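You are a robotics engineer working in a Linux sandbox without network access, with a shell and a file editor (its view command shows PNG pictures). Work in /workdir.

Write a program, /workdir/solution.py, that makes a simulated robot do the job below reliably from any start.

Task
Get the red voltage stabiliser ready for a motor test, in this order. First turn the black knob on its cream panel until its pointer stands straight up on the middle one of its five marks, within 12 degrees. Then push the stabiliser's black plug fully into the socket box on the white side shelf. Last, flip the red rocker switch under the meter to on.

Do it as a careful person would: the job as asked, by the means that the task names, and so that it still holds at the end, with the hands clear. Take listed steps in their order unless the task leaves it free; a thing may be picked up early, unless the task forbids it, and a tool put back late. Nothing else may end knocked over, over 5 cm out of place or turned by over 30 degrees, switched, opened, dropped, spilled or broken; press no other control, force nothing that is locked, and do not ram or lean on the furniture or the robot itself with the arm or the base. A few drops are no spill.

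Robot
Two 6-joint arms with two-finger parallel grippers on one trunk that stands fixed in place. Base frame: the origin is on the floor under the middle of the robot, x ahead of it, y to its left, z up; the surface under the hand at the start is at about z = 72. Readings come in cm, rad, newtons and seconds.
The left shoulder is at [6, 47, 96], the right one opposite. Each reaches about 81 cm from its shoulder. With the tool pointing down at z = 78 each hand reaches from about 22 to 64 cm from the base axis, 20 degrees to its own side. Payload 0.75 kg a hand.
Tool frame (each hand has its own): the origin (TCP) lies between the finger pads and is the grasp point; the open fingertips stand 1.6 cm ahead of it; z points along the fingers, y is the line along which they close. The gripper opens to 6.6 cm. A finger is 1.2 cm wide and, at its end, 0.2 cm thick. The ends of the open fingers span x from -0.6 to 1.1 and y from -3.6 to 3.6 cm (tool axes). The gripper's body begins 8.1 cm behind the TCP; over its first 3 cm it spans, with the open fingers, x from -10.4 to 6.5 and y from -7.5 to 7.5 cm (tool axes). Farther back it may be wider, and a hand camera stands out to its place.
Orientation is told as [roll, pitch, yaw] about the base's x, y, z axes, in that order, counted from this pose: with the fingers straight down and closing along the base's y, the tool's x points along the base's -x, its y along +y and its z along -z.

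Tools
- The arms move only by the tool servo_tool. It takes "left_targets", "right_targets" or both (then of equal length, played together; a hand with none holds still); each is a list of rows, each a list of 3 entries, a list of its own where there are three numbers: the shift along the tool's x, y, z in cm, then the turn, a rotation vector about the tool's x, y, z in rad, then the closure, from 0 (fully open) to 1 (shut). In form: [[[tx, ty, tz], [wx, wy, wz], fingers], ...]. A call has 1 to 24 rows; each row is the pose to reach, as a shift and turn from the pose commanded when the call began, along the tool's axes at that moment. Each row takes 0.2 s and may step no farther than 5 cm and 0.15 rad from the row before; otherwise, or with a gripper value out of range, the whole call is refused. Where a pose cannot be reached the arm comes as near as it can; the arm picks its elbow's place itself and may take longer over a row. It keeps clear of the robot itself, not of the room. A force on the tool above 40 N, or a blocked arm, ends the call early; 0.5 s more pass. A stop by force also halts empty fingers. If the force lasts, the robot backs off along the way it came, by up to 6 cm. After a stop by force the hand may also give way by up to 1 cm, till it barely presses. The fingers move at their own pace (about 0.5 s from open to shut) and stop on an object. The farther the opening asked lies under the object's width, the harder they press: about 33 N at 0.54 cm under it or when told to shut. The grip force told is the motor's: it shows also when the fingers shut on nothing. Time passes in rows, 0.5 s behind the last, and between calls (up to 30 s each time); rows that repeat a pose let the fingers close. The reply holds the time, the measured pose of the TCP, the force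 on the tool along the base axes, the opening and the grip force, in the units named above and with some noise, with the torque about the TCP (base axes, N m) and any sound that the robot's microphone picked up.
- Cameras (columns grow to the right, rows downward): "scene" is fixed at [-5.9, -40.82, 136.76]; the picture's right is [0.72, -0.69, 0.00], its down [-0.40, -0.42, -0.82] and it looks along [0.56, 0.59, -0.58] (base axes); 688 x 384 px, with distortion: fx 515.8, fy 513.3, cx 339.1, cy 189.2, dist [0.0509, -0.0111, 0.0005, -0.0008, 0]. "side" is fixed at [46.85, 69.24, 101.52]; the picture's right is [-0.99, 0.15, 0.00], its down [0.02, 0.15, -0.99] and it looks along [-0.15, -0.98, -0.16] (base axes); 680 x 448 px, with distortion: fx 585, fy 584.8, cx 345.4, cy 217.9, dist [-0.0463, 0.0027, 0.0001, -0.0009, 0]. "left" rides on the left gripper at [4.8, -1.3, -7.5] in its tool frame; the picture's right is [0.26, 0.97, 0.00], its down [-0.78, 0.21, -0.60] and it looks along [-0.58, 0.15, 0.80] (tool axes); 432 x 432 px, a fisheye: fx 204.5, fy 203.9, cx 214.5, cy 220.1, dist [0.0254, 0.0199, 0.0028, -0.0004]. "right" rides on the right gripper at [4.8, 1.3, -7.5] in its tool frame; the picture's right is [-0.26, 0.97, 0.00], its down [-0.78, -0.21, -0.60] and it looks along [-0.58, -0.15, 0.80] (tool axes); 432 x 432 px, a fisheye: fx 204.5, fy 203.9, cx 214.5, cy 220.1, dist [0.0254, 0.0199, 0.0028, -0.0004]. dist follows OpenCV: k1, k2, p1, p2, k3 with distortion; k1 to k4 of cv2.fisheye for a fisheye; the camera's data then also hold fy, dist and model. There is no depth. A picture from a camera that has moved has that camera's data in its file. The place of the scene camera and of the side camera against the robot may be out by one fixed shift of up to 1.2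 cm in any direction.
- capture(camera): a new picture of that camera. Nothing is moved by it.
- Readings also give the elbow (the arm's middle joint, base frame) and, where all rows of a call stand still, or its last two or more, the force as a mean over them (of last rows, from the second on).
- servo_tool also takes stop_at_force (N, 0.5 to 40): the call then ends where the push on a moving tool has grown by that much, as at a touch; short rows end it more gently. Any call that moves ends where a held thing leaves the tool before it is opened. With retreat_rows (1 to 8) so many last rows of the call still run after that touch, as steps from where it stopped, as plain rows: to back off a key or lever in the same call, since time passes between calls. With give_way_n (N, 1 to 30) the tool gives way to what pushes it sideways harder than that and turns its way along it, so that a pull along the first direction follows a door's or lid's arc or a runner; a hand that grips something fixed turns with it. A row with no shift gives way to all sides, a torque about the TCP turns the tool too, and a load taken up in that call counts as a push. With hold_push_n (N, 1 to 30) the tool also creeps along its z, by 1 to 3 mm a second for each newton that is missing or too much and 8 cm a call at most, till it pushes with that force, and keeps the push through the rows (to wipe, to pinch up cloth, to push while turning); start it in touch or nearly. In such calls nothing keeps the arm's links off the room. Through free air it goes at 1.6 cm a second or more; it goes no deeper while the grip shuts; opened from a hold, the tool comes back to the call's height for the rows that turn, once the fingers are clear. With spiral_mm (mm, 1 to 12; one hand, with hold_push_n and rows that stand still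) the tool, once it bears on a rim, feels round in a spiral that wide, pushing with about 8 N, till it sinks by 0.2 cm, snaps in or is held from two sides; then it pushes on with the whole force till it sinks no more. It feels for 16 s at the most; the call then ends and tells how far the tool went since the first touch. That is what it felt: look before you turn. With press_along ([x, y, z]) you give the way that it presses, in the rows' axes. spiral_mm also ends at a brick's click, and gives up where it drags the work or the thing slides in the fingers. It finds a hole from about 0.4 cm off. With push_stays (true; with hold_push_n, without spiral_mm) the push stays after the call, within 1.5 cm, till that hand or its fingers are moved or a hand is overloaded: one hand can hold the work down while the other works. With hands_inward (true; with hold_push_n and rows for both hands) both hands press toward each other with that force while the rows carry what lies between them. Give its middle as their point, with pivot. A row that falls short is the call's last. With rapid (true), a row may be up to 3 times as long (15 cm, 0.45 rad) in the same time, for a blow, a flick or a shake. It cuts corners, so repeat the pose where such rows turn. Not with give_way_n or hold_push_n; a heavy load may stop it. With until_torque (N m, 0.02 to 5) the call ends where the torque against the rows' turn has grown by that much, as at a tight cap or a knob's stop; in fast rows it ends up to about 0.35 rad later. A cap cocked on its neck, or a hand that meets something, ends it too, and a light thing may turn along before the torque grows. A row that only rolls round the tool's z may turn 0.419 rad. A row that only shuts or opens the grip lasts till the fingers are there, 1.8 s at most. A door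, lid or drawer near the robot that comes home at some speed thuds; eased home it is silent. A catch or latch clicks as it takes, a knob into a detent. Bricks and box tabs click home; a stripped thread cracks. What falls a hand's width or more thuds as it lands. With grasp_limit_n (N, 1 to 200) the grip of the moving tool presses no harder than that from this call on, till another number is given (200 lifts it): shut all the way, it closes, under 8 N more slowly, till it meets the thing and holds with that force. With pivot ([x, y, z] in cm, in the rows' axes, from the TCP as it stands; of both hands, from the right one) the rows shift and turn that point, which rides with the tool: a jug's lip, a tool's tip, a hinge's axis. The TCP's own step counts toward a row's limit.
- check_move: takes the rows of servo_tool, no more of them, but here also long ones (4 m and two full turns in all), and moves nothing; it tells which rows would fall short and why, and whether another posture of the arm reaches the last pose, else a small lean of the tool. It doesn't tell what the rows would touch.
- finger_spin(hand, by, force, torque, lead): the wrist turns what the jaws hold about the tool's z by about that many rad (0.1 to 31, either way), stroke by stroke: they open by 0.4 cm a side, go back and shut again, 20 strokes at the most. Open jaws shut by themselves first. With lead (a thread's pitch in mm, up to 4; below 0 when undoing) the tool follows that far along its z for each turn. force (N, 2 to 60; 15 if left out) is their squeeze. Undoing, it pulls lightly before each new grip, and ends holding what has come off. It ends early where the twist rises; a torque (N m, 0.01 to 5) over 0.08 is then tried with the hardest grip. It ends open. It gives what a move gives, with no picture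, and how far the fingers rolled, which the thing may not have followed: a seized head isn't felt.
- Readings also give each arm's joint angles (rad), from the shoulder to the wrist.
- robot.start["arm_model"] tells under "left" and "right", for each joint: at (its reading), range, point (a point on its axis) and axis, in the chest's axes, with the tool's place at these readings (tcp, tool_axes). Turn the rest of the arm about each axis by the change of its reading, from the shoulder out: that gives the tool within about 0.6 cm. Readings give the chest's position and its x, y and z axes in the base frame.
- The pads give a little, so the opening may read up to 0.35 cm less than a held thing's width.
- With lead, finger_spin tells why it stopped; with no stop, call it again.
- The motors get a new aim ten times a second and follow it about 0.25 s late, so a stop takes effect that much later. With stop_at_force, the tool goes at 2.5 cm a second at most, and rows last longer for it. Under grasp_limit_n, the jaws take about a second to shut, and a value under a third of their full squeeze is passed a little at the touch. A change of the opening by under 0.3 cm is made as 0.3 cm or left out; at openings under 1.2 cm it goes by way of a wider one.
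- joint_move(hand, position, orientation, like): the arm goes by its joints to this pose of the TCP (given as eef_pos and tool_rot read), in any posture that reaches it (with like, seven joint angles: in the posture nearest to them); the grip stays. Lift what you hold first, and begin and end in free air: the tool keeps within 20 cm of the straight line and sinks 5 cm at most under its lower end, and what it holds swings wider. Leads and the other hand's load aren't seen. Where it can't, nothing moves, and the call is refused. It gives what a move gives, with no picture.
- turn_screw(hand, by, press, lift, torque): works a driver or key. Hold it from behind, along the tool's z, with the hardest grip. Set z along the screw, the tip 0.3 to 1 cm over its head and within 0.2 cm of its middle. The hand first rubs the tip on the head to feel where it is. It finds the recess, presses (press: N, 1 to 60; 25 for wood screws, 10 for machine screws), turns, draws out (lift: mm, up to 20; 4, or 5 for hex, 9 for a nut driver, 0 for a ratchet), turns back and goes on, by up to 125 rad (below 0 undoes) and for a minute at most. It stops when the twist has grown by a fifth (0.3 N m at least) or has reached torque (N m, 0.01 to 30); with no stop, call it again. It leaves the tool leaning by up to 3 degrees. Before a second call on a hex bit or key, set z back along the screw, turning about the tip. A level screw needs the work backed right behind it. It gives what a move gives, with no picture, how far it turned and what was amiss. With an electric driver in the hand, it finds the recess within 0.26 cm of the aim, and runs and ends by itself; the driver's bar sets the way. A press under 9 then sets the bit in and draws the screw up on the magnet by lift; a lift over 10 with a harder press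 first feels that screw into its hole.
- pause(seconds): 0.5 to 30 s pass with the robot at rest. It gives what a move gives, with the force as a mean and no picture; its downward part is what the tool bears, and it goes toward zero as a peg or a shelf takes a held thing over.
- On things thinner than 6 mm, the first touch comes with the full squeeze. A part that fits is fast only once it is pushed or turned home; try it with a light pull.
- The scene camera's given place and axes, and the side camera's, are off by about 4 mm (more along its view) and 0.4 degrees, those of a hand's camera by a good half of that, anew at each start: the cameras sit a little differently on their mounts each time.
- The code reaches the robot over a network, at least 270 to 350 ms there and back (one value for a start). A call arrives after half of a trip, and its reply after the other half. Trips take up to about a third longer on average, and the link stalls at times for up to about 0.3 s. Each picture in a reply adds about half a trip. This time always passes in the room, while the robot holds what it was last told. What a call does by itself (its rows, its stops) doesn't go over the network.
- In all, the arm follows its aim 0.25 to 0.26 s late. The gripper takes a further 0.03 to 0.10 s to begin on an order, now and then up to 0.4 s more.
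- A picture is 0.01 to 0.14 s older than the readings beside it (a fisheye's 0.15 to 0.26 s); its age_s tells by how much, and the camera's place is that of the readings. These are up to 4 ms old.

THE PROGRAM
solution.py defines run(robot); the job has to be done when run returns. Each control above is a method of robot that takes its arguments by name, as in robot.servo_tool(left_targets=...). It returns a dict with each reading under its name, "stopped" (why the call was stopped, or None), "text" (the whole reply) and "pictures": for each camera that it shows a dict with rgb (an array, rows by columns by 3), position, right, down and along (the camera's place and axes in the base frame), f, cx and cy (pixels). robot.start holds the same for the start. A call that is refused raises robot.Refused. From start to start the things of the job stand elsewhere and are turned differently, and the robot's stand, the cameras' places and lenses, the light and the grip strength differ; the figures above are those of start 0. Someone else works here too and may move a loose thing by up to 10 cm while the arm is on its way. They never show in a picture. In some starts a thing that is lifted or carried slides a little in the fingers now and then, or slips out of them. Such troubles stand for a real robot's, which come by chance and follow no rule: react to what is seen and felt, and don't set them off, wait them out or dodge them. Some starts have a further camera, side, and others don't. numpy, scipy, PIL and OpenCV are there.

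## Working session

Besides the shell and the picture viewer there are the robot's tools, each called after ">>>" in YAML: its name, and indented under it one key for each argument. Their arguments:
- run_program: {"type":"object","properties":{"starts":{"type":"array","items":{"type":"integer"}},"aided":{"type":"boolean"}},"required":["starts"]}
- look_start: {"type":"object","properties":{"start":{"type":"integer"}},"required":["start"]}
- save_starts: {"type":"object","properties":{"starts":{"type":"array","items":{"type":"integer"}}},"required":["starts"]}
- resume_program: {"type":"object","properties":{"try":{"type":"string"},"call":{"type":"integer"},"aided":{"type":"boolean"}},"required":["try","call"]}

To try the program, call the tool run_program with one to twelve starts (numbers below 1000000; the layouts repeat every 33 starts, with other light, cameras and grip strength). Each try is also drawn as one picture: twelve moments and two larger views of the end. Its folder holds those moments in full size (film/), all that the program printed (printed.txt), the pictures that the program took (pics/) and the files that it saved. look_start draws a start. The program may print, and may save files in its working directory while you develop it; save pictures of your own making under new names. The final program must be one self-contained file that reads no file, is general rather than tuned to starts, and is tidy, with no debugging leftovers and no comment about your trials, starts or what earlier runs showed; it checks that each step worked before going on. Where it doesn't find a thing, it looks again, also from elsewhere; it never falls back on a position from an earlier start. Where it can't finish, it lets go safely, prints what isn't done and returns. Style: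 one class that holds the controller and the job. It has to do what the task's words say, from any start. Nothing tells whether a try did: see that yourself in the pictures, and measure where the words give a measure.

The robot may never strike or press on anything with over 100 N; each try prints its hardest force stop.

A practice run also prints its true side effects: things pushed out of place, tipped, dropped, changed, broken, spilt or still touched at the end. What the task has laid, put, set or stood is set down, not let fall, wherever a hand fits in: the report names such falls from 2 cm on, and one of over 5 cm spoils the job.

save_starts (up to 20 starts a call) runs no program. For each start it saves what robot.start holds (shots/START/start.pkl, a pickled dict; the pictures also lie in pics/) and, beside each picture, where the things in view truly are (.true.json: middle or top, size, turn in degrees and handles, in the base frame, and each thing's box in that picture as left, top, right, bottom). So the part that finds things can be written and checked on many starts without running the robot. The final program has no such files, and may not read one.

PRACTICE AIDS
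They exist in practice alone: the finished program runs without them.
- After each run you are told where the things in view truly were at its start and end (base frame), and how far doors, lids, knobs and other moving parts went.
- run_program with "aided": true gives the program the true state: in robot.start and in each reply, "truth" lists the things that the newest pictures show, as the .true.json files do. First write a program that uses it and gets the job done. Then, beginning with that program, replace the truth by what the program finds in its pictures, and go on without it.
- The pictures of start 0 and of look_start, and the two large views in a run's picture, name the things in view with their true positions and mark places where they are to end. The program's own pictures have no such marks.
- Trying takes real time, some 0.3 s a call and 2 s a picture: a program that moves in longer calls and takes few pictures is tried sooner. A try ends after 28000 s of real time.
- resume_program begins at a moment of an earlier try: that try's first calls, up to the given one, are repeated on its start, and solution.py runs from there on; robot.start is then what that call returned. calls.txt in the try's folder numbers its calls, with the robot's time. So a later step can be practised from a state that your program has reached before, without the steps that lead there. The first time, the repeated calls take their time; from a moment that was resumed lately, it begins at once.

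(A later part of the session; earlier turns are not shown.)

```bash
cd /workdir && cat src/30_arm* src/40_control* src/50_look*
```

```text
# ---------------------------------------------------------------------------- the arms
# Joints, from the shoulder out: waist, shoulder, elbow, forearm roll, wrist pitch, wrist roll.

# How far the command has to lead each joint while its angle falls (first row) or rises.
# Lifting at the shoulder takes a lead that grows with the reach; it is given for 57 cm.
LAG = np.array([[-3, -33, -7, -5, -8, -3], [3, 10, 10, 3, 3, 5]]) / 1000
STRAIGHT = 0.12  # a wrist that is bent less than this can't be steered by poses of the tool


def camera_place(pic):
    left, _, right = np.linalg.svd(np.column_stack([pic["right"], pic["down"], pic["along"]]))
    return pose(pic["position"], left @ right)


def tool_reading(readings, hand):
    turn = Rotation.from_euler("xyz", readings[hand + "_tool_rot"]).as_matrix()
    return pose(readings[hand + "_eef_pos"], turn @ TOOL_DOWN)


def describe_arm(start, hand):
    """The arm's build, and its state as the controller keeps it."""
    model = start["arm_model"][hand]
    points, axes = np.array(model["point"]), np.array(model["axis"])
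    upper, fore, tool = points[3] - points[1], points[5] - points[3], model["tcp"] - points[5]
    sign = np.sign([axes[0, 2], 1, 1, axes[4] @ fore, 1, axes[6] @ tool])
    heading = sign[0] * model["at"][0]
    aim = tool_reading(start, hand)
    return SimpleNamespace(
        hand=hand, sign=sign, shoulder=points[1] + start["chest position"],
        links=np.linalg.norm([upper, fore, tool], axis=1),
        crook=np.arctan2(upper[:2] @ (np.cos(heading), np.sin(heading)), upper[2]) - model["at"][1],
        limits=np.sort(np.delete(model["range"], 2, 0) * sign[:, None], 1),
        told_mount=inv(aim) @ camera_place(start["pictures"][hand]), mount=None,
        offset=np.zeros(6), calibrated=False, lag=LAG.copy(), aim=aim, closure=0.0, holding=0.0)


def chain(arm, q):
    """Tool poses, elbows and wrists for rows of joint angles."""
    q = np.atleast_2d(q)

    def link(length, slope):
        return length * np.column_stack([np.sin(slope) * np.cos(q[:, 0]),
                                         np.sin(slope) * np.sin(q[:, 0]), np.cos(slope)])

    elbows = arm.shoulder + link(arm.links[0], q[:, 1] + arm.crook)
    wrists = elbows + link(arm.links[1], q[:, 1] + q[:, 2])
    turns = (Rotation.from_euler("ZY", np.column_stack([q[:, 0], q[:, 1] + q[:, 2]]))
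             * Rotation.from_euler("ZYZ", q[:, 3:])).as_matrix()
    tools = np.tile(np.eye(4), (len(q), 1, 1))
    tools[:, :3, :3], tools[:, :3, 3] = turns, wrists + arm.links[2] * turns[:, :, 2]
    return tools, elbows, wrists


def forward(arm, q):
    return chain(arm, q)[0][0]


def twist(A, B):
    """The shift and turn from pose A to pose B, in A's axes."""
    step = inv(A) @ B
    return np.r_[step[:3, 3], rotvec(step)]


def polished(arm, q, T):
    """The joint angles q, corrected a little so that they give the tool pose T."""
    tools = chain(arm, np.vstack([q, q + 1e-5 * np.eye(6)]))[0]
    weight = np.repeat([1.0, 20.0], 3)
    slopes = np.array([twist(tools[0], tool) * weight for tool in tools[1:]]) / 1e-5
    return q + np.linalg.solve(slopes @ slopes.T + 4 * np.eye(6), slopes @ (twist(tools[0], T) * weight))


def slack(arm, q):
    """How far the joints are from their stops and the elbow from being too straight.

    A stretched arm reads its own friction as a force that is large enough to stop it.
    """
    read = q - arm.offset
    return min((read - arm.limits[:, 0]).min(), (arm.limits[:, 1] - read).min(),
               (read[2] - arm.crook - 0.6) / 2)


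def postures(arm, T, margin=0.04):
    """The joint angles, with the wrist bent either way, that give the tool pose T."""
    upper, fore, tool = arm.links
    wrist = T[:3, 3] - tool * T[:3, 2] - arm.shoulder
    span = np.linalg.norm(wrist)
    if not 10 < span < upper + fore - 0.05:
        return []
    heading = np.arctan2(wrist[1], wrist[0])
    lift = np.arccos(wrist[2] / span) - np.arccos((upper ** 2 + span ** 2 - fore ** 2) / (2 * upper * span))
    bend = np.pi - np.arccos((upper ** 2 + fore ** 2 - span ** 2) / (2 * upper * fore))
    M = (pose(turn=UP * heading) @ pose(turn=(0, lift + bend, 0)))[:3, :3].T @ T[:3, :3]
    both = [np.array([heading, lift - arm.crook, bend + arm.crook,
                      np.arctan2(way * M[1, 2], way * M[0, 2]), way * np.arccos(np.clip(M[2, 2], -1, 1)),
                      np.arctan2(way * M[2, 1], -way * M[2, 0])]) for way in (1, -1)]
    return [q for q in both if slack(arm, q) >= margin]


def follow(arm, q, poses, margin=0.0):
    """The joint angles through these poses from q on, or None if the arm can't follow them."""
    path = []
    for T in poses:
        options = [p for p in postures(arm, T, margin) if np.abs(p - q).max() < 0.7]
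        if not options:
            return None
        q = options[0]
        path.append(q)


def line(A, B, step=0.7, turn=0.05):
    """Poses along the straight way from A (left out) to B."""
    count = int(max(np.divide(gap(A, B), (step, turn)))) + 1
    return [blend(A, B, (k + 1) / count) for k in range(count)]


def joint_line(arm, a, b, step=3.0, turn=0.11):
    tools = chain(arm, np.linspace(a, b, 7))[0]
    far, angle = 6 * np.max([gap(A, B) for A, B in zip(tools, tools[1:])], 0)
    count = int(max(far / step, angle / turn, np.abs(b - a).max() / 0.2)) + 1
    return np.linspace(a, b, count + 1)[1:]


def balls(arm, q, opening):
    """Spheres (centres for each row of q, radii) that fill the arm; 13 for fingers and load first."""
    finger = [(0.25, 0.1, 1.1, 0.5), (0, 0.3, -0.8, 1), (-1, 0.6, -3.3, 1.2), (1, 0.6, -3.3, 1.2),
              (-1.8, 1, -5.8, 1.4), (1.8, 1, -5.8, 1.4)]
    hand = np.array(
        [(x, side * (opening / 2 + y), z, r) for side in (-1, 1) for x, y, z, r in finger]
        + [(1.2, 0, 2, 2) if arm.holding else (0, 0, -9, 1)]
        + [(x, y, -9.6, 1.6) for x in (-1.8, 1.8) for y in (-6.2, -3, 0, 3, 6.2)]
        + [(x, y, z, 1.5) for y in (-1.1, 1.1) for x, z in ((-9, -10.3), (-7, -9.6), (-8.6, -12.5))]
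        + [(5, arm.told_mount[1, 3], -8.3, 1.7), (0, 0, -13, 3.5), (0, 0, -17, 3.3), (-5, 0, -13, 2)])
    tools, elbows, wrists = chain(arm, q)
    t = np.linspace(0, 1, 7)[:, None]
    centres = np.concatenate([hand[:, :3] @ tools[:, :3, :3].transpose(0, 2, 1) + tools[:, None, :3, 3],
                              elbows[:, None] + t * (wrists - elbows)[:, None],
                              arm.shoulder + t[3:] * (elbows - arm.shoulder)[:, None]], 1)
    return centres, np.r_[hand[:, 3], np.full(11, 3.5)]


def aimed(target, heading, pitch, distance):
    """A tool pose that points at a target from this far, with the camera on its lower side."""
    level = np.array([np.cos(heading), np.sin(heading), 0])
    z = level * np.cos(pitch) - UP * np.sin(pitch)
    return facing(target - distance * z, z, -level - UP)


def rests(arm):
    """Tool poses, high up and near the shoulder, in which an arm is out of the way."""
    inward = -np.sign(arm.shoulder[1])
    return [aimed(arm.shoulder + (reach * np.cos(turn), inward * reach * np.sin(turn), 8), inward * turn, 75 * DEG, 0)
            for turn in (0.4, 0.7, 1.0) for reach in (23, 19)]


def backed(T, distance):
    return T @ pose((0, 0, -distance))


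def lifted(T, height):
    return pose(UP * height) @ T


def bearing(v):
    return np.arctan2(v[1], v[0])


class Job:
    """Controls the two arms and does the job with them.

    Joint angles and tool poses in here are the true ones: the readings plus the joint offsets
    that the hand cameras have shown. A step that can't be finished raises RuntimeError.
    """

    def __init__(self, robot):
        self.robot, self.now = robot, robot.start
        self.left, self.right = self.arms = [describe_arm(robot.start, hand) for hand in HANDS]
        self.panel = self.socket = self.grip = self.plug_place = None
        self.sightings, self.false_sockets, self.heard = [], [], []
        self.knob_set = self.latched = self.powered = False
        self.restands = 0

    # ------------------------------------------------------------------------ moving

    def joints(self, arm, reading=None):
        reading = tool_reading(self.now, arm.hand) if reading is None else reading
        return polished(arm, np.delete(self.now[arm.hand + "_joint angles"], 2) * arm.sign, reading) + arm.offset

    def tool(self, arm):
        return forward(arm, self.joints(arm))

    def opening(self, arm):
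        return self.now[arm.hand + "_opening"]

    def held(self, arm):
        """The pose of the plug in this hand."""
        return self.tool(arm) @ inv(self.grip)

    def take_reply(self, arm, reply, aim):
        """Keep track of the command, the sounds and the load; tells whether the move ran to its end.

        The plug snaps as it goes home and pops if it comes out again.
        """
        self.now = reply
        arm.aim = tool_reading(reply, arm.hand) if reply["stopped"] else aim
        for sound in re.findall(r"\w+", " ".join(re.findall(r"(?m)^heard(.*)", reply["text"]))):
            self.heard.append(sound)
            self.latched = {"snap": True, "pop": False}.get(sound, self.latched)
        if arm.holding and self.opening(arm) < arm.holding - 0.5:
            arm.holding, self.plug_place = 0, self.held(arm)[:3, 3]
            raise RuntimeError("the plug has slipped out of the fingers")
        return not reply["stopped"]

    def send(self, arm, poses):
        """Command these poses, one a row; tells whether all of them were played."""
        steps, self.heard = [], []
        for A, B in zip([arm.aim] + poses, poses):
            steps += line(A, B, 4.8, 0.145)
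        for first in range(0, len(steps), 24):
            part = steps[first:first + 24]
            rows = [twist(arm.aim, T).reshape(2, 3).tolist() + [arm.closure] for T in part]
            if not self.take_reply(arm, self.robot.servo_tool(**{arm.hand + "_targets": rows}), part[-1]):
                return False
            if "out of reach" in self.now["text"]:
                # Where the command has ended is unknown, so set it anew.
                arm.aim = tool_reading(self.now, arm.hand)
                self.swing(arm, self.joints(arm))
                return False
        return True

    def swing(self, arm, q):
        """Go by the joints to a posture close by."""
        command = q - arm.offset + arm.lag.mean(0)
        T = forward(arm, command)
        reply = self.robot.joint_move(
            hand=arm.hand, position=T[:3, 3].tolist(), like=np.insert(command * arm.sign, 2, 0).tolist(),
            orientation=Rotation.from_matrix(T[:3, :3] @ TOOL_DOWN).as_euler("xyz").tolist())
        return self.take_reply(arm, reply, T)

    def drive(self, arm, path, free=True):
        """Play a path of joint angles, with each joint led by the lag that its friction causes.

        In free air, what is left of the way at the end corrects the lags.
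        """
        turned, way, commands = self.joints(arm), np.zeros(6), []
        for q, tool in zip(path, chain(arm, path)[0]):
            way = np.where(np.abs(q - turned) > 0.0015, np.sign(q - turned), way)
            turned = np.where((q - turned) * way > 0, q, turned)
            reach, lag = np.linalg.norm((tool[:3, 3] - arm.shoulder)[:2]), arm.lag.copy()
            lag[0, 1] *= reach / 57
            commands.append(q - arm.offset + lag.mean(0) + way * (lag[1] - lag[0]) / 2)
        played = self.send(arm, list(chain(arm, commands + commands[-1:] * 2)[0]))
        if played and free and reach > 35 and not self.heard:
            short = (path[-1] - self.joints(arm)) * (0.6, 0.8, 0.6, 0.15, 0.25, 0.15)
            arm.lag = np.clip(arm.lag + short * [way < 0, way > 0], LAG - 0.02, LAG + 0.02)
        return played

    def glide(self, arm, *goals, free=True, step=0.7):
        """Move the tool along straight lines, by this far a row."""
        poses = [T for A, B in zip((self.tool(arm),) + goals, goals) for T in line(A, B, step)]
        path = follow(arm, self.joints(arm), poses)
        if path is None:
            raise RuntimeError(f"the {arm.hand} arm can't follow a straight line")
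        return self.drive(arm, path, free)

    def settle(self, arm, goal, within=0.2, point=(0, 0, 0), tries=5):
        """Go straight to a pose and correct with the big joints until a point of the tool is there."""
        self.glide(arm, goal)
        for _ in range(tries):
            q = self.joints(arm)
            places = chain(arm, np.vstack([q, q + 1e-4 * np.eye(6)[:3]]))[0] @ np.r_[point, 1]
            miss = apply(goal, point) - places[0, :3]
            if np.linalg.norm(miss) < within or self.heard:
                return
            q[:3] += np.linalg.solve((places[1:, :3] - places[0, :3]).T / 1e-4, miss)
            self.drive(arm, [q])

    def set_fingers(self, arm, opening):
        closure = 1 - opening / WIDE
        if closure != arm.closure:
            arm.closure = closure
            self.send(arm, [arm.aim] * 4)

    def let_go(self, arm, opening=WIDE):
        """Stop pushing, open the fingers and draw them back."""
        self.drive(arm, [self.joints(arm)], free=False)
        arm.holding = 0
        self.set_fingers(arm, opening)
        self.withdraw(arm)

    def withdraw(self, arm):
        """Draw the fingers back, or else up, and open them wide."""
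        tool = self.tool(arm)
        for goal in (backed(tool, 4), lifted(backed(tool, 2.5), 2), backed(tool, 2), lifted(tool, 2)):
            path = follow(arm, self.joints(arm), line(tool, goal))
            if path is not None and self.drive(arm, path):
                break
        self.set_fingers(arm, WIDE)

    def clearance(self, arm, path, reaching=False, floor=LOOSE_HEIGHT):
        """The free room round the arm at each posture.

        With `reaching`, the fingers and what they hold don't count. Up to `floor` over the bench
        there may be loose things.
        """
        centres, radii = balls(arm, path, arm.holding or WIDE * (1 - arm.closure))
        boxes = [(np.eye(4), (-20, -58, 78), (17.6, 58, 84))]
        if self.panel is not None:
            boxes += [(self.panel, *CASE), (self.panel, KNOB - (1.9, 1.9, 0), KNOB + (1.9, 1.9, 2.4))]
        if self.socket is not None:
            boxes += [(self.socket, (-4.7, -4.7, -9), (4.7, 4.7, 0)), (self.socket, *PIPE)]
        room = np.min([box_distance(centres, *box) for box in boxes], 0)
        other = self.right if arm is self.left else self.left
        others, other_radii = balls(other, self.joints(other), WIDE)
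        apart = np.linalg.norm(centres[:, :, None] - others[0], axis=-1) - other_radii - 2
        room = np.min([room, apart.min(-1), centres[..., 2] - BENCH - floor], 0) - radii
        return room[:, 13 * reaching:].min(1)

    def route(self, arm, goal, want):
        """A path of joint angles to `goal` that keeps `want` clear, or nearly what its ends have."""
        start = self.joints(arm)
        ends, rooms = chain(arm, [start, goal])[0], self.clearance(arm, [start, goal])

        def through(*stops):
            stops = [q for q in stops if q is not None]
            path = np.vstack([joint_line(arm, a, b) for a, b in zip(stops, stops[1:])])
            away = np.linalg.norm(chain(arm, path)[0][:, None, :3, 3] - ends[:, :3, 3], axis=-1)
            need = np.minimum((rooms - 0.3 + 0.15 * away).min(1), want)
            return path if (self.clearance(arm, path) >= need).all() else None

        def raised_from(q, back, up):
            path = follow(arm, q, line(forward(arm, q), lifted(backed(forward(arm, q), back), up), 2), 0.03)
            return None if path is None or back + up == 0 else path[-1]

        lifts = [(0, 0), (5, 0), (3, 5), (0, 10), (6, 12)]
        for via in [None] + postures(arm, rests(arm)[0])[:1]:
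            for first, last in sorted(itertools.product(lifts, lifts), key=np.sum):
                path = through(start, raised_from(start, *first), via, raised_from(goal, *last), goal)
                if path is not None:
                    return path
        random = np.random.default_rng(0)
        for spread in np.linspace(0.1, 0.6, 150):
            via = (start + goal) / 2 + spread * random.normal(size=6)
            if slack(arm, via) > 0.05:
                path = through(start, raised_from(start, 4, 2), via, raised_from(goal, 4, 2), goal)
                if path is not None:
                    return path
        return None

    def margin(self, arm):
        """The room to keep: more while the arm's offsets aren't known."""
        return 2.5 if arm.calibrated else 4.5

    def cruise(self, arm, path):
        """Play a path in free air. Rows can't take the wrist through its straight posture, so it swings there."""
        bend = np.r_[self.joints(arm)[4], path[:, 4]] - arm.offset[4]
        across = np.flatnonzero(bend[1:] * np.sign(bend[0]) < -STRAIGHT)
        if not len(across):
            return self.drive(arm, path)
        last = across[0]
        first = max(np.flatnonzero(bend[:last + 1] * np.sign(bend[0]) > STRAIGHT), default=0)
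        return ((first == 0 or self.drive(arm, path[:first])) and self.swing(arm, path[last])
                and self.cruise(arm, path[min(last + 1, len(path) - 1):]))

    def travel(self, arm, goal):
        """Go to a posture through free air; tells whether there was a way."""
        for _ in range(3):
            path = self.route(arm, goal, self.margin(arm))
            if path is None:
                return False
            self.cruise(arm, path)
            if self.now["stopped"]:
                raise RuntimeError(f"the {arm.hand} arm met something on its way")
            if np.abs(self.joints(arm) - goal).max() < 0.3:
                return True
        return False

    def visit(self, arm, poses, room=None):
        """Go to the first of these tool poses that is in reach and has room."""
        room = self.margin(arm) - 1 if room is None else room
        for T in poses:
            options = [q for q in postures(arm, T) if abs(q[3]) < 2.2 and abs(q[4]) > 1.5 * STRAIGHT]
            for q in sorted(options, key=lambda q: np.abs(q - self.joints(arm)).sum()):
                if self.clearance(arm, q)[0] >= room and self.travel(arm, q):
                    return True
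        return False

    def park(self, arm):
        """Draw the arm back, out of the other one's way."""
        if min(gap(self.tool(arm), T)[0] for T in rests(arm)) > 3 and not self.visit(arm, rests(arm), 5):
            raise RuntimeError(f"the {arm.hand} arm has no way back")

    def plan(self, arm, poses, floor=LOOSE_HEIGHT, least=0.4):
        """The best way to lead the tool through these poses with `least` room: merit and first posture."""
        best = -np.inf, None
        steps = [T for A, B in zip(poses, poses[1:]) for T in line(A, B, 2, 0.15)]
        for q in postures(arm, poses[0]):
            path = follow(arm, q, steps, 0.05)
            if path is None:
                continue
            path = np.vstack([q, path])
            room = self.clearance(arm, path, True, floor).min()
            if room > least:
                straight_wrist = max(0.3 - np.abs(path[:, 4]).min(), 0)
                stretched = max(0.2 - min(slack(arm, p) for p in path), 0)
                merit = min(room, 2) - 8 * straight_wrist - 8 * stretched - 0.4 * np.abs(path[:, 3]).max()
                best = max(best, (merit, q), key=lambda option: option[0])
        return best

    # ------------------------------------------------------------------------ looking

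    def hand_view(self, arm, pic):
        q = self.joints(arm, camera_place(pic) @ inv(arm.told_mount))
        view = make_view(pic, forward(arm, q) @ arm.mount)
        view.arm, view.read = arm, q - arm.offset
        hide_fingers(view, forward(arm, q), self.opening(arm))
        return view

    def look(self, arm):
        return self.hand_view(arm, self.robot.capture(camera=arm.hand)["pictures"][arm.hand])

    def room_views(self):
        """What the fixed cameras show now."""
        pics = [self.robot.capture(camera=name)["pictures"][name]
                for name in self.robot.start["pictures"] if name not in HANDS]
        return [make_view(pic, camera_place(pic)) for pic in pics]

    def view_from(self, arm, target, heading, turns, pitches, distances):
        """Point the hand at a target from the first of these sides that is in reach."""
        return self.visit(arm, [aimed(target, heading + turn * DEG, pitch * DEG, distance)
                                for distance in distances for turn in turns for pitch in pitches])

    def fit(self, view, shape, guess, spread, radius):
        """Find a shape near a guess: gives its pose and how well it fits."""
        T, fit, shown = locate(view, shape, guess, spread, radius)
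        return T, fit * min(shown + 0.5, 1)

    def fit_mount(self, arm):
        """Find out from the open fingers in its picture where the camera sits on the hand."""
        view = make_view(self.robot.start["pictures"][arm.hand], arm.told_mount)
        shifts = itertools.product(np.linspace(-0.6, 0.6, 5), np.linspace(-0.6, 0.6, 5), (-0.4, 0, 0.4))
        fits = [refine(view, finger_shape, T, [0.25] * 3 + [0.005] * 3, np.eye(4))
                for _, T, _ in search(view, finger_shape, [pose(shift) for shift in shifts], 1, 3, 1)]
        T, fit, _ = max(fits, key=lambda found: found[1])
        arm.mount = inv(T) @ arm.told_mount if fit > 0.55 else arm.told_mount

    def calibrate(self):
        """Fit both arms' joint offsets, and the level panel and socket, to all sightings."""
        def placed(T, change):
            return pose(T[:3, 3] + change[:3], pose(turn=UP * change[3])[:3, :3] @ T[:3, :3])

        def misses(x):
            things = {"panel": placed(self.panel, x[12:16]), "socket": placed(self.socket, x[16:])}
            rows = [x[:12] / 0.03, x[12:] / np.tile((5, 5, 5, 0.3), 2),
                    [(things["panel"][2, 3] - BENCH) / 0.3, (things["socket"][2, 3] - SOCKET_TOP) / 0.4]]
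            for arm, read, name, seen in self.sightings:
                T = forward(arm, read + (x[:6] if arm is self.left else x[6:12])) @ arm.mount @ seen
                middle = pose((0, 8 * (name == "panel"), 0))
                spread = np.repeat([0.06 + 0.006 * np.linalg.norm(seen[:3, 3]), 0.012], 3)
                miss = twist(things[name] @ middle, T @ middle) / spread
                rows.append(miss / (1 + (miss / 3) ** 2) ** 0.25)
            return np.concatenate(rows)

        x = least_squares(misses, np.r_[self.left.offset, self.right.offset, np.zeros(8)]).x
        self.left.offset, self.right.offset = x[:6], x[6:12]
        self.panel, self.socket = placed(self.panel, x[12:16]), placed(self.socket, x[16:])

    def note(self, view, name, T):
        """Take a sighting into the calibration; gives the thing's pose as this view now has it."""
        seen = inv(view.place) @ T
        self.sightings.append((view.arm, view.read, name, seen))
        self.calibrate()
        view.arm.calibrated = True
        view.place = forward(view.arm, view.read + view.arm.offset) @ view.arm.mount
        return view.place @ seen

    def sighted(self, name):
        return sum(sighting[2] == name for sighting in self.sightings)

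    def forget(self, name):
        self.sightings = [sighting for sighting in self.sightings if sighting[2] != name]

    def see_panel(self, arm):
        """Look at the panel from where the hand is: gives the view and the panel's pose, or None."""
        view = self.look(arm)
        if not self.sighted("panel"):
            spread, radius = (4, 2, 4, 0.08, 0.25, 0.08), 90
        elif not arm.calibrated:
            spread, radius = (2, 2, 2, 0.08, 0.08, 0.08), 60
        else:
            spread, radius = (0.8, 0.8, 0.8, 0.04, 0.04, 0.04), 30
        T, fit = self.fit(view, panel_shape, self.panel, spread, radius)
        return view, self.note(view, "panel", T) if fit > 0.58 else None

    def panel_at_hand(self, arm):
        """The panel's pose as the hand sees it just before it touches a control."""
        panel = self.see_panel(arm)[1]
        if panel is None:
            raise RuntimeError("the panel isn't where it was")
        return panel

    def study_panel(self, arm):
        """Look at the panel from afar and then from nearer, from other sides if it isn't found."""
        for distance, pitches in ((17, (50, 40, 60)), (9, (40, 50, 30))):
            for turns in ((0, 15, -15, 30, -30), (25, 45, 60), (-25, -45, -60)):
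                target, heading = apply(self.panel, (0, 8, 0)), bearing(-self.panel[:3, 2])
                if (self.view_from(arm, target, heading, turns, pitches, (distance, distance + 4))
                        and self.see_panel(arm)[1] is not None):
                    break
            else:
                self.forget("panel")
                raise RuntimeError("the stabiliser's panel wasn't found")

    def read_panel(self, arm, reader, spot):
        """What `reader` makes of a spot on the panel, from where the hand is or else from other sides."""
        for side in (None, (0, 35), (15, 45), (-15, 45), (0, 55)):
            target, heading = apply(self.panel, spot), bearing(-self.panel[:3, 2])
            if side is None or self.view_from(arm, target, heading + side[0] * DEG,
                                              (0, 10, -10, 20, -20, 35, -35), side[1:], (6, 9)):
                view, panel = self.see_panel(arm)
                reading = None if panel is None else reader(view, panel)
                if reading is not None:
                    return reading
        raise RuntimeError("the panel can't be read")

    def find_socket(self, views):
        """The likeliest socket in these pictures: level, its x axis pointing away from the stabiliser."""
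        def near(point):
            return np.linalg.norm(point - self.panel[:3, 3]) < 55 and 18 < point[0] < 80

        stances = [pose(UP * SOCKET_TOP, UP * turn * DEG) for turn in range(0, 180, 10)]
        found = agreed([scan(view, socket_shape, stances, near, [1.5] * 3 + [0.05] * 3) for view in views], 0.35)
        if not found:
            raise RuntimeError("no socket is in sight")
        T = min(found, key=lambda T: sum(gap(T, U)[0] < 4 for U in self.false_sockets))
        return facing(T[:3, 3], UP, T[:3, 0] * np.sign(T[:3, 0] @ (T[:3, 3] - self.panel[:3, 3])))

    def see_socket(self, arm, view=None):
        view = view or self.look(arm)
        spread, radius = [([2] * 3 + [0.08, 0.08, 0.15], 60), ([0.6] * 3 + [0.03] * 3, 25),
                          ([0.25] * 3 + [0.01] * 3, 10)][min(self.sighted("socket"), 2)]
        T, fit = self.fit(view, socket_shape, self.socket, spread, radius)
        return self.note(view, "socket", T) if fit > 0.5 else None

    def study_socket(self, arm):
        """Look at the socket from afar and then from nearer, from other sides if it isn't found."""
        for distance in (16, 7):
            for turns in ((0, 15, -15), (25, 40), (-25, -40)):
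                target = self.socket[:3, 3]
                if (self.view_from(arm, target, bearing(target - arm.shoulder), turns, (55, 48, 65),
                                   (distance, distance + 3, distance + 6))
                        and self.see_socket(arm) is not None):
                    break
            else:
                self.forget("socket")
                self.false_sockets.append(self.socket)
                raise RuntimeError("the socket wasn't found")

    def survey(self):
        """Find the stabiliser and the socket roughly, unless a hand has seen them from close by."""
        if self.sighted("panel") and self.sighted("socket"):
            return
        if self.panel is None:
            views = [self.hand_view(self.arms[HANDS.index(name)], pic) if name in HANDS
                     else make_view(pic, camera_place(pic)) for name, pic in self.robot.start["pictures"].items()]
        else:
            views = self.room_views() + [self.look(arm) for arm in self.arms] + self.side_views()
        if not self.sighted("panel"):
            self.panel = find_case(views)
        if not self.sighted("socket"):
            self.socket = self.find_socket(views)

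    def side_views(self):
        """Pictures that each hand takes from high up, ahead and to its own side."""
        views = []
        for arm in self.arms:
            for turn in (50, 20):
                heading = -np.sign(arm.shoulder[1]) * turn * DEG
                place = arm.shoulder + (36 * np.cos(heading), 36 * np.sin(heading), 3)
                if self.view_from(arm, place, heading, (0,), (75, 65), (0, 4)):
                    views.append(self.look(arm))
            self.park(arm)
        return views
```

```bash
cd /workdir && cat src/60_knob* src/65_find* src/70_plug* src/80_switch* src/90_run*
```

```text
    # ------------------------------------------------------------------------ the knob

    def knob_plan(self, arm, panel, turn):
        """The best way to turn the knob clockwise: merit, first posture, pitch and middle roll."""
        options = []
        for pitch, middle in itertools.product((35, 28, 42), range(-30, 31, 10)):
            grips = [knob_grip(panel, pitch * DEG, middle * DEG + part * turn) for part in (0.5, 0.25, 0, -0.25, -0.5)]
            merit, q = self.plan(arm, [backed(grips[0], 4)] + grips + [backed(grips[-1], 4)])
            options.append((merit - 0.01 * abs(middle) - 0.03 * abs(pitch - 35), q, pitch * DEG, middle * DEG))
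        return max(options, key=lambda option: option[0])

    def turn_knob(self, arm, turn):
        _, q, pitch, middle = self.knob_plan(arm, self.panel, turn)
        if q is None or not self.travel(arm, q):
            raise RuntimeError("the knob is out of reach")
        panel = self.panel_at_hand(arm)
        grips = [knob_grip(panel, pitch, middle + part * turn) for part in np.linspace(0.5, -0.5, 9)]
        self.glide(arm, backed(grips[0], 1.5))
        self.settle(arm, grips[0])
        self.set_fingers(arm, SHUT)
        if 2.5 < self.opening(arm) < 4.2:
            self.glide(arm, *grips[1:], free=False)
        self.set_fingers(arm, WIDE)
        self.withdraw(arm)

    def set_knob(self):
        """Turn the knob stroke by stroke until its pointer is seen to stand straight up."""
        arm = max(self.arms, key=lambda arm: self.knob_plan(arm, self.panel, 40 * DEG)[0])
        self.study_panel(arm)
        for stroke in range(8):
            angle = self.read_panel(arm, pointer_angle, KNOB)
            if abs(angle) < (5 if stroke < 5 else 8) * DEG:
                self.knob_set = True
                return
            self.turn_knob(arm, -angle / np.ceil(abs(angle) / (48 * DEG)))
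        raise RuntimeError("the knob doesn't come to its middle mark")

    # ------------------------------------------------------------------------ finding the plug

    def plug_candidates(self, views, middle, radius, level=BENCH, leaning=False):
        """What looks like the plug round `middle`, upright or leaning, on the bench or on the shelf."""
        def within(point, more=0):
            aside = apply(inv(self.socket), point)[0]
            low, high = (-100, 6 if leaning else BENCH_EDGE + 1) if level == BENCH else (BENCH_EDGE, 9)
            return np.linalg.norm(point - middle) < radius and point[0] > 16 and low - more < aside < high + more

        leans = [(0.6 * np.cos(way), 0.6 * np.sin(way), 0) for way in np.arange(8) * 45 * DEG if leaning]
        stances = [pose(UP * (level + PIN_END - 0.4 * leaning), UP * turn * DEG) @ pose(turn=lean)
                   for turn in range(0, 360, 15) for lean in leans + [(0, 0, 0)]]
        spread = [1.5] * 3 + [0.15 if leaning else 0.05] * 3
        found = agreed([[(fit, T) for fit, T in scan(view, plug_shape, stances, lambda p: within(p, 3), spread)
                         if within(T[:3, 3])] for view in views], 0.45)
        solids = [(self.panel, *CASE)] + [(self.socket, *box) for box in FURNITURE]
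        return [T for T in found if min(box_distance(T[:3, 3], *solid) for solid in solids) > 0]

    def see_plug(self, view, guess, play=1):
        spread = play * np.array([0.6, 0.6, 0.35, 0.1, 0.06, 0.15])
        return self.fit(view, plug_shape, guess, spread, int(20 * play))

    def confirm_plug(self, arm, first, guess):
        """Look at a supposed plug from a second side: gives how well both pictures agree on it, and its pose."""
        target = guess[:3, 3]
        heading = bearing(target - first.place[:3, 3])
        if not self.view_from(arm, target, heading, (35, -35, 25, -25, 50, -50, 10, -10), (55, 65, 45), (7, 10, 14)):
            return 0, guess
        second, options = self.look(arm), []
        for turn in (0, np.pi):
            T, fit = self.see_plug(first, guess @ pose(turn=UP * turn))
            U, other = self.see_plug(second, T)
            far, askew = gap(T, U)
            options.append((fit + other - abs(fit - other) / 3 - 0.1 * far - 0.5 * askew, U))
        return max(options, key=lambda option: option[0])

    def plug_sightings(self, arm, views):
        """Look where the hand last had the plug, where the fixed cameras show it, and then all round."""
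        fallen = self.plug_place is not None
        places = [np.r_[self.plug_place[:2], BENCH + 2]] if fallen else []
        places += [T[:3, 3] for T in self.plug_candidates(views, self.panel[:3, 3], 50)[:2]]
        places += [apply(self.socket, (x, y, -1)) for x, y in ((-6, 9), (-6, -3), (-18, 11), (-18, 0), (-30, 11))]
        for tried, target in enumerate(places):
            if not self.view_from(arm, target, bearing(target - arm.shoulder),
                                  (0, 20, -20, 40, -40), (60, 50, 70), (10, 13, 18)):
                continue
            view = self.look(arm)
            ways = [(BENCH, False), (BENCH, True), (SHELF, True)][:3 if fallen or tried > 1 else 1]
            fits = [self.see_plug(view, T)
                    for way in ways for T in self.plug_candidates([view], target, 16, *way)[:3]]
            for guess, fit in sorted(fits, key=lambda found: -found[1])[:2]:
                if fit > 0.55:
                    yield self.confirm_plug(arm, view, guess)

    def find_plug(self, arm, views):
        """The plug's pose: from the first sure sighting, or else from the best one."""
        best, plug = 1.0, None
        for score, T in self.plug_sightings(arm, views):
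            if score > best:
                best, plug = score, T
            if best > 1.2:
                break
        if plug is None:
            raise RuntimeError("the plug wasn't found")
        self.plug_place = plug[:3, 3]
        return plug

    # ------------------------------------------------------------------------ taking the plug

    def socket_plan(self, grip, least=0.4):
        """The best way to put the plug in with this grip: merit, first posture, turn in the socket."""
        options = []
        for turn in (0, np.pi):
            seat = self.socket @ pose(UP * SEATED, UP * turn) @ grip
            options.append(self.plan(self.left, [lifted(seat, 4), seat, backed(seat, 3)], 1, least) + (turn,))
        return max(options, key=lambda option: option[0])

    def socket_grips(self):
        """The grips with which the plug can be put in, each with its merit."""
        grips = [plug_grip(side, tilt * DEG) for side in (1, -1) for tilt in (35, 31, 39, 43)]
        return [(merit, grip) for grip in grips for merit in self.socket_plan(grip)[:1] if merit > -1]

    def take_plan(self, arm, plug, grip, opening):
        """The way to take the plug with this grip, or with one a little higher if that has no room.

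        Gives the merit, the first posture and the grip.
        """
        solids = [(self.panel, *CASE)] + [(self.socket, *box) for box in FURNITURE]
        for higher in (0, 0.3, 0.55) if opening > 4 else (0,):
            tool = plug @ lifted(grip, higher)
            fingers = np.vstack([apply(backed(tool, back), finger_edges(opening)) for back in (0, 1, 2)])
            if min(box_distance(fingers, *solid).min() for solid in solids) > 0.15:
                poses = [backed(tool, 5), tool, lifted(tool, max(CARRY_HEIGHT - plug[2, 3], 1.5))]
                merit, q = self.plan(arm, poses, np.clip(plug[2, 3] - BENCH, 0, 3))
                return merit - higher, q, lifted(grip, higher)
        return -np.inf, None, grip

    def pick_plan(self, plug, grips, turns=(0,)):
        """The best of these grips for taking the plug: merit, first posture, grip.

        The hand may come askew by one of these turns; the shutting fingers then turn the plug.
        """
        options = [(-np.inf, None, None)]
        for (worth, grip), turn in itertools.product(grips, turns):
            merit, q, grip = self.take_plan(self.left, plug, pose(turn=UP * turn * DEG) @ grip, WIDE)
            options.append((min(merit, worth) + 0.2 * (merit + worth) - 0.04 * abs(turn), q, grip))
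        return max(options, key=lambda option: option[0])

    def take_plug(self, arm, plug, q, grip, opening=WIDE):
        """Go to the plug, looking at it on the way, shut the fingers on it and lift it."""
        if not self.travel(arm, q):
            raise RuntimeError("there is no way to the plug")
        for back in (2.3, 0):
            plug, fit = self.see_plug(self.look(arm), plug)
            if fit < 0.48:
                raise RuntimeError("the plug isn't where it was")
            if not back:
                self.set_fingers(arm, opening)
            self.settle(arm, backed(plug @ grip, back), 0.25)
        self.set_fingers(arm, SHUT)
        if abs(self.opening(arm) - (3.3 if opening > 4 else 0.9)) > 0.5:
            self.let_go(arm, opening)
            raise RuntimeError("the fingers missed the plug")
        arm.holding, self.grip = self.opening(arm), inv(plug) @ self.tool(arm)
        self.lift_plug(arm)

    def lift_plug(self, arm):
        rise = CARRY_HEIGHT - self.held(arm)[2, 3]
        if rise > 0.5:
            self.glide(arm, lifted(self.tool(arm), rise), free=False)

    def carry(self, arm, q):
        """Take what the hand holds to a posture, straight if the arm can do that."""
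        path = follow(arm, self.joints(arm), line(self.tool(arm), forward(arm, q), 1.5, 0.08), 0.03)
        if path is None or np.abs(path[-1] - q).max() > 0.1 or self.clearance(arm, path, floor=0).min() < 0.5:
            return self.travel(arm, q)
        return self.drive(arm, path)

    def stands(self, plug, grips):
        """Poses on the bench from which these grips can take the plug, however its cord turns it.

        Gives the best ones, each with its worth.
        """
        turns, stands = np.arange(-80, 81, 20), []
        middle = np.clip(apply(inv(self.panel), plug[:3, 3]), (-8, PIN_END, 10), (0, PIN_END, 21))
        for x, z in itertools.product((-2.5, 0, 2.5, 5), (-3, 0, 3)):
            place = apply(self.panel, middle + (x, 0, z))
            poses = [pose(place, UP * (bearing(plug[:3, 0]) + turn * DEG)) for turn in turns]
            merits = np.clip([self.pick_plan(T, grips)[0] for T in poses], 0, 1)
            for turn, T in zip(turns[2:-2], poses[2:-2]):
                likely = np.exp(-((turns - 0.7 * turn) / 35) ** 2) + 0.05
                stands.append((10 * np.average(merits, weights=likely) - 0.25 * gap(plug, T)[0] - 0.02 * abs(turn), T))
        return sorted(stands, key=lambda stand: -stand[0])[:24]

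    def stand_plan(self, arm, grip, stands):
        """The best way to set the plug down on one of these stands: merit, first posture, stand."""
        options = []
        for worth, stand in stands:
            merit, q = self.plan(arm, [lifted(stand @ grip, 2.5), stand @ grip, backed(stand @ grip, 4)], 2)
            options.append((min(merit, 1) + worth, q, stand))
        return max(options, key=lambda option: option[0])

    def stand_plug(self, arm, stands):
        """Set the plug down on the bench."""
        self.lift_plug(arm)
        _, q, stand = self.stand_plan(arm, self.grip, stands)
        if q is None or not self.carry(arm, q):
            raise RuntimeError("there is no place to set the plug down")
        self.glide(arm, stand @ self.grip, free=False)
        self.plug_place = stand[:3, 3]
        self.let_go(arm)

    def restand_plan(self, plug, stands):
        """The best way to take the plug for setting it down again: arm, first posture, grip, opening."""
        holds = [(0.02 * tilt + 0.1 * opening, plug_grip(side, tilt * DEG), opening)
                 for side in (1, -1) for tilt in (35, 25, 12) for opening in (WIDE, 4.8)]
        holds += [(-2 - 0.02 * abs(roll), sleeve_grip(side, tilt * DEG, roll * DEG), 2.4)
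                  for side, tilt in ((1, 40), (1, 25), (1, 10), (-1, 10), (-1, 25)) for roll in (0, 15, -15, 30, -30)]
        options = [(-np.inf,)]
        for arm, (worth, grip, opening) in itertools.product(self.arms, holds):
            merit, q, grip = self.take_plan(arm, plug, grip, opening)
            if q is not None:
                options.append((min(merit, 1) + worth + self.stand_plan(arm, grip, stands)[0], arm, q, grip, opening))
        best = max(options, key=lambda option: option[0])
        if np.isinf(best[0]):
            raise RuntimeError("the plug is out of reach")
        return best[1:]

    def restand_plug(self, plug, grips):
        """Move a plug that can't be taken for the socket as it stands."""
        self.restands += 1
        self.park(self.left)
        stands = self.stands(plug, grips)
        arm, q, grip, opening = self.restand_plan(plug, stands)
        if not arm.calibrated:
            self.study_panel(arm)
        self.take_plug(arm, plug, q, grip, opening)
        self.stand_plug(arm, stands)

    # ------------------------------------------------------------------------ plugging in

    def see_held(self, arm, view):
        """Measure how the plug sits in the fingers, where it may have slid."""
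        tool, held = view.place @ inv(arm.mount), inv(self.grip)
        guess = tool @ facing(held[:3, 3] * (1, 0, 1), held[:3, 2] * (1, 0, 1), held[:3, 0] * (0, 1, 0))
        plug, fit = self.fit(view, plug_shape, guess, (0.15, 0.3, 0.3, 0.12, 0.03, 0.03), 15)
        if fit < 0.68:
            wider = self.fit(view, plug_shape, guess, (0.15, 0.8, 0.8, 0.4, 0.03, 0.03), 30)
            plug, fit = max((plug, fit + 0.04), wider, key=lambda found: found[1])
        if fit < 0.45:
            raise RuntimeError("the plug can't be made out in the fingers")
        self.grip = inv(plug) @ tool
        hide_plug(view, plug)

    def align_plug(self, arm, turn):
        """Hold the pins straight over the holes; gives the socket's pose as the hand sees it."""
        socket = self.socket @ pose(turn=UP * turn)
        for height in (PIN_END + 1.5, PIN_END + 0.8, PIN_END + 0.8, PIN_END + 0.8):
            self.settle(arm, lifted(socket, height) @ self.grip, 0.2, inv(self.grip)[:3, 3])
            view = self.look(arm)
            self.see_held(arm, view)
            seen = self.see_socket(arm, view)
            socket = pose((self.socket if seen is None else seen)[:3, 3], self.socket[:3, :3]) @ pose(turn=UP * turn)
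            far, askew = gap(self.held(arm), lifted(socket, PIN_END + 0.8))
            if far < 0.4 and askew < 3 * DEG:
                break
        return socket

    def push_plug(self, arm, socket):
        """Lower the plug and push it home; if it sinks without a snap, wiggle it to find the holes.

        The arm stretches a little as it bears down, so it aims that much short.
        """
        inward = bearing(arm.shoulder - socket[:3, 3])

        def over(height, aside=0.12, way=0.0):
            return pose((aside * np.cos(inward + way), aside * np.sin(inward + way), height)) @ socket @ self.grip

        for height, within in ((PIN_END, 0.25), (SEATED + 0.5, 0.13)):
            self.settle(arm, over(height), within, inv(self.grip)[:3, 3])
        for depth in np.arange(1, 7) * 0.35:
            if not self.latched and (inv(socket) @ self.held(arm))[2, 3] > SEATED - 0.35:
                self.glide(arm, over(SEATED - depth), free=False)
        for aside, way in [(0.1, 0)] + [(0.35, way * DEG) for way in range(0, 360, 60)]:
            if not self.latched:
                self.glide(arm, over(SEATED - 0.2, aside, way), free=False)

    def insert_plug(self, arm):
        """Carry the plug over and push it home; after a miss, lift it and aim again."""
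        self.see_held(arm, self.look(arm))
        if apply(self.grip, FINGERTIP)[2] > 0.75:
            raise RuntimeError("the plug has slid too far in the fingers")
        _, q, turn = self.socket_plan(self.grip, 0)
        if q is None or not self.carry(arm, q):
            raise RuntimeError("there is no way to the socket with this grip")
        for _ in range(4):
            self.push_plug(arm, self.align_plug(arm, turn))
            if not self.latched:
                self.glide(arm, lifted(self.tool(arm), 2.5), free=False, step=0.4)
            if self.latched:
                return
        raise RuntimeError("the plug doesn't go home")

    def plug_shows(self, arm, seat):
        """Whether the plug is seen in its seat, from where the hand is or else from other sides."""
        target = seat[:3, 3]
        for turn in (None, 20, -20, 0):
            if turn is None or self.view_from(arm, target, bearing(target - arm.shoulder), (turn,), (50, 60), (7, 10)):
                if self.fit(self.look(arm), plug_shape, seat, [0.3] * 3 + [0.03] * 3, 15)[1] > 0.5:
                    return True
        return False

    def plug_in(self):
        """Put the plug in with the hand on the socket's side, or first stand it where that hand can."""
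        arm, views = self.left, self.room_views()
        if not arm.calibrated or not self.sighted("panel"):
            self.study_panel(arm)
        if self.sighted("socket") < 2:
            self.study_socket(arm)
        grips = self.socket_grips()
        plug = self.find_plug(arm, views)
        merit, q, grip = self.pick_plan(plug, grips, (0, 9, -9))
        if merit < 0.3 - 0.7 * self.restands:
            self.restand_plug(plug, grips)
        else:
            self.take_plug(arm, plug, q, grip)
            self.insert_plug(arm)
            seat = self.held(arm)
            self.let_go(arm)
            self.latched = self.latched and self.plug_shows(arm, seat)

    # ------------------------------------------------------------------------ the switch

    def rocker_plan(self, arm):
        """The best way to press the rocker: merit, first posture, the tool's pitch and heading."""
        options = []
        for pitch, turn in itertools.product((34, 28, 39), (0, 12, -12, 24, -24)):
            touch = rocker_touch(self.panel, pitch * DEG, turn * DEG, 0.3)
            merit, q = self.plan(arm, [backed(touch, 5), touch], 2)
            options.append((merit - 0.02 * abs(turn), q, pitch * DEG, turn * DEG))
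        return max(options, key=lambda option: option[0])

    def press_rocker(self, arm):
        """Press the rocker's upper half with the shut fingertips, a little deeper until it clicks."""
        _, q, pitch, turn = self.rocker_plan(arm)
        if q is None or not self.travel(arm, q):
            raise RuntimeError("the switch is out of reach")
        panel = self.panel_at_hand(arm)
        self.set_fingers(arm, SHUT)
        self.glide(arm, rocker_touch(panel, pitch, turn, 2.5))
        for height in (0.45, 0.15, -0.15):
            self.settle(arm, rocker_touch(panel, pitch, turn, 1.6), 0.15, FINGERTIP)
            if not self.glide(arm, rocker_touch(panel, pitch, turn, height), free=False, step=0.3) or self.heard:
                break
        self.glide(arm, rocker_touch(panel, pitch, turn, 1.6))
        self.withdraw(arm)

    def switch_on(self):
        """Make sure that the knob is still set, then press the rocker until the lamp is lit."""
        arm = max(self.arms, key=lambda arm: self.rocker_plan(arm)[0])
        self.study_panel(arm)
        if abs(self.read_panel(arm, pointer_angle, KNOB)) > 10 * DEG:
            self.knob_set = False
            raise RuntimeError("the knob has left its mark")
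        for _ in range(3):
            self.press_rocker(arm)
            if self.read_panel(arm, lamp_lit, LAMP):
                self.powered = True
                return
        raise RuntimeError("the lamp stays dark")

    # ------------------------------------------------------------------------ the job

    def steps_left(self):
        steps = [(self.knob_set, self.set_knob, "the knob isn't set"),
                 (self.latched, self.plug_in, "the plug isn't in"),
                 (self.powered, self.switch_on, "the switch isn't on")]
        return [(step, text) for done, step, text in steps if not done]

    def clear_hands(self):
        """Set down what a hand holds, and take both arms out of the way."""
        for arm in self.arms:
            if arm.holding and not self.latched:
                self.stand_plug(arm, self.stands(self.held(arm), self.socket_grips()))
            if arm.closure:
                self.let_go(arm)
        for arm in self.arms:
            self.park(arm)

    def attempt(self, step, *arguments):
        """Run a step; tells whether it went through."""
        try:
            step(*arguments)
        except (RuntimeError, self.robot.Refused) as trouble:
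            print("Trouble:", trouble)
            return False
        return True

    def do(self):
        """Do the first step that is still open, and start it afresh if something goes wrong."""
        for arm in self.arms:
            self.fit_mount(arm)
        smooth = self.attempt(self.survey)
        for _ in range(16):
            if not self.steps_left():
                break
            smooth = (self.attempt(self.clear_hands) and (smooth or self.attempt(self.survey))
                      and self.attempt(self.steps_left()[0][0]))
        if not self.attempt(self.clear_hands):
            for arm in self.arms:
                self.attempt(self.let_go, arm)
                self.attempt(self.park, arm)
        for _, text in self.steps_left():
            print("Not done:", text)


def run(robot):
    Job(robot).do()
```

```bash
cd /workdir && cat dev/hook.py dev/w.py dev/w4.py dev/ed.py dev/tr.py; ls runs | tail -20
```

```text
# ---- development hooks (never part of the final program)
import pickle, time
np.set_printoptions(precision=2, suppress=True, linewidth=170)
import builtins
def print(*a, **k):
    if a and str(a[0]).startswith(('Trouble', 'Not done', 'left [', 'SUM', 'checkpoint')): builtins.print(*a, **k)
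    if 'robot_run' in globals():
        with open('trace.txt', 'a') as f: builtins.print(*a, **k, file=f)
    elif not (a and str(a[0]).startswith(('Trouble', 'Not done', 'left [', 'SUM', 'checkpoint'))): builtins.print(*a, **k)
class Tap:
    def __init__(self, robot):
        globals()['robot_run'] = 1; self._r = robot; self.start = robot.start; self.Refused = robot.Refused; self.log = []; self.truth = {}
        self._note('start', {}, robot.start)
    def _note(self, name, kw, rep):
        for t in rep.get('truth') or []: self.truth[t['name']] = t
        self.log.append(dict(call=name, kw=kw, rep=dict(rep)))
    def __getattr__(self, name):
        def call(**kw):
            rep = getattr(self._r, name)(**kw); self._note(name, kw, rep)
            if rep.get('stopped'): print('   [call %d %s stopped: %s]' % (len([l for l in self.log if 'call' in l]) - 1, name, rep['stopped']))
            return rep
        return call
def true_frames(T):
    v=T['voltage stabiliser']; a=v['yaw']*DEG; n=np.array([-np.sin(a),np.cos(a),0])
    panel=facing(np.r_[v['centre'][:2],72]+14.55*n,n,np.cross(UP,n))
    socket=pose(np.r_[T['socket']['centre'][:2],73.4],UP*T['socket']['yaw']*DEG)
    p=T['stabiliser plug']; plug=pose(np.r_[p['centre'][:2],p['centre'][2]+.85],UP*p['yaw']*DEG)@pose((0,1.0,0))
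    return panel,socket,plug
def watch(job, tap):
    fit0 = job.fit
    def fit(view, shape, guess, spread, radius):
        T, q = fit0(view, shape, guess, spread, radius)
        k = max(i for i, l in enumerate(tap.log) if l.get('call') in ('capture', 'start'))
        d = twist(guess, T)
        tap.log.append(dict(fit=shape.__name__, pic=k, hand=getattr(getattr(view, 'arm', None), 'hand', None), place=view.place.copy(), guess=guess, spread=spread, radius=radius, T=T, q=q, free=np.packbits(view.free > 0)))
        print('   fit#%d %s q=%.2f moved %s %s' % (len(tap.log) - 1, shape.__name__[:-6], q, d[:3], (d[3:] / DEG).round(1)))
        return T, q
    job.fit = fit
    def traced(name):
        f = getattr(job, name)
        def g(*a, **k):
            print('>', name, *[x.hand if hasattr(x, 'hand') else round(x, 2) for x in a if hasattr(x, 'hand') or isinstance(x, float)], 'call', len([l for l in tap.log if 'call' in l]) - 1)
            return f(*a, **k)
        setattr(job, name, g)
    for name in TRACE:
        if hasattr(job, name): traced(name)
TRACE = 'turn_knob set_knob plug_in switch_on survey find_plug confirm_plug take_plug restand_plug stand_plug push_plug press_rocker'.split()
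def finish(job, tap):
    tap.log.append(dict(end=1, offset=[a.offset for a in job.arms], mount=[a.mount for a in job.arms], panel=job.panel, socket=job.socket))
    print('offsets', *[(a.offset / DEG).round(1) for a in job.arms])
    pickle.dump(tap.log, open('log.pkl', 'wb'))
def checkpoint(job, tap, name, **extra):
    import copy
    state={k:v for k,v in job.__dict__.items() if k!='robot' and not callable(v)}; state['now']={k:v for k,v in job.now.items() if k not in('pictures','truth')}
    call=len([l for l in tap.log if 'call' in l])-1
    tap.log.append(dict(checkpoint=name,at=call,state=pickle.dumps((state,extra,tap.truth,[k for k in tap.start['pictures']]))))
    print('checkpoint',name,'call',call)
def restore(robot,blob):
    import base64,zlib
    state,extra,truth,cams=pickle.loads(zlib.decompress(base64.b64decode(blob))); tap=Tap(robot); tap.truth=truth; tap.start=dict(robot.start,pictures={k:None for k in cams})
    j=Job.__new__(Job); j.__dict__.update(state); j.robot=tap; watch(j,tap); return j,tap,extra
def rel(j,tap):
    P,S,G=true_frames(tap.truth); S=S if (S[:3,0]@j.socket[:3,0])>0 else S@pose(turn=UP*np.pi)
    d=inv(S)@G; return 'true plug in socket %s yaw %.1f tilt %d'%(d[:3,3],bearing(d[:3,0])/DEG,tap.truth['stabiliser plug']['tilt'])
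def run(robot):
    tap=Tap(robot); j=Job(tap); watch(j,tap)
    try: j.do()
    finally:
        finish(j,tap); t=open('trace.txt').read()
        print('SUM',{k:t.count('> '+k) for k in 'turn_knob find_plug confirm_plug restand_plug take_plug push_plug press_rocker'.split()})
# drop the plug at a chosen point of the carry
FRACTION = {FR}
def run(robot):
    tap=Tap(robot); j=Job(tap); watch(j,tap)
    key=round(robot.start['left_eef_pos'][0]*100+robot.start['right_eef_pos'][1]*100)
    carry0=j.carry; state={}
    def carry(arm,q):
        if state: return carry0(arm,q)
        state['done']=1
        a=j.tool(arm); b=forward(arm,q)
        xs=[apply(inv(j.socket),(blend(a,b,t)@inv(j.grip))[:3,3])[0] for t in np.linspace(0,1,101)]
        want=FRACTION[key%len(FRACTION)]; t=np.argmin(np.abs(np.array(xs)-want))/100
        j.glide(arm,blend(a,b,t),step=1.5)
        print('checkpoint drop at socket-frame',apply(inv(j.socket),j.held(arm)[:3,3]))
        j.now=tap.servo_tool(left_targets=[[[0,0,0],[0,0,0],0.3]]*5)
        j.send(arm,[arm.aim]*4)
    j.carry=carry
    room0=j.room_views
    def room():
        v=room0()
        p=tap.truth['stabiliser plug']; P,S,G=true_frames(tap.truth); print('checkpoint: plug in socket frame',apply(inv(j.socket),G[:3,3]).round(1),'yaw %.0f tilt %.0f'%(p['yaw'],p['tilt']))
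        return v
    j.room_views=room
    j.switch_on=lambda:setattr(j,'powered',True)
    j.set_knob=lambda:setattr(j,'knob_set',True)
    try: j.do()
    finally:
        finish(j,tap); t=open('trace.txt').read()
        print('SUM',{k:t.count('> '+k) for k in 'find_plug confirm_plug restand_plug take_plug push_plug'.split()})
def sub(f,a,b):
    f='/workdir/src/'+f+'.py' if '/' not in f else f
    s=open(f).read(); assert s.count(a)==1,(f,a,s.count(a)); open(f,'w').write(s.replace(a,b))
def between(f,a,b,new):
    f='/workdir/src/'+f+'.py' if '/' not in f else f
    s=open(f).read(); i=s.index(a); k=s.index(b,i) if b else len(s); open(f,'w').write(s[:i]+new+s[k:])
exec(open('dev/lib.py').read())
L=loadlog(sys.argv[1]); C=[l for l in L if 'call' in l]; a0=int(sys.argv[2]); a1=int(sys.argv[3]) if len(sys.argv)>3 else 999
for k,l in enumerate(C):
    if not a0<=k<=a1: continue
    r=l['rep']; p=[t for t in r.get('truth') or [] if t['name']=='stabiliser plug']; ps=' plug %s y%.0f t%.0f'%(p[0]['centre'],p[0]['yaw'],p[0]['tilt']) if p else ''
    if l['call']=='capture': print(k,'  cap',l['kw']['camera'],ps); continue
    h='left' if 'left_targets' in l['kw'] or l['kw'].get('hand')=='left' else 'right'; T=tool_reading(r,h)
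    print(k,h[0],len(l['kw'].get(h+'_targets',[])),'t%.0f'%r['clock'],T[:3,3].round(1),'az%.0f tilt%.0f'%(bearing(T[:3,2])/DEG,np.arccos(-T[2,2])/DEG),'op',r[h+'_opening'],'F',r[h+'_contact_force'],{a:b for a,b in l['kw'].items() if 'targets' not in a and a!='press_along'} or '',[x for x in r['text'].split('\n') if 'heard' in x] or '',(r['stopped'] or '')[:70])
023_start51
023_start52
023_start53
023_start54
024_start29
024_start45
024_start49
024_start54
024_start7
025_start55
025_start57
025_start58
025_start59
026_start60
026_start61
026_start63
027_start19
027_start2
027_start23
027_start31
```

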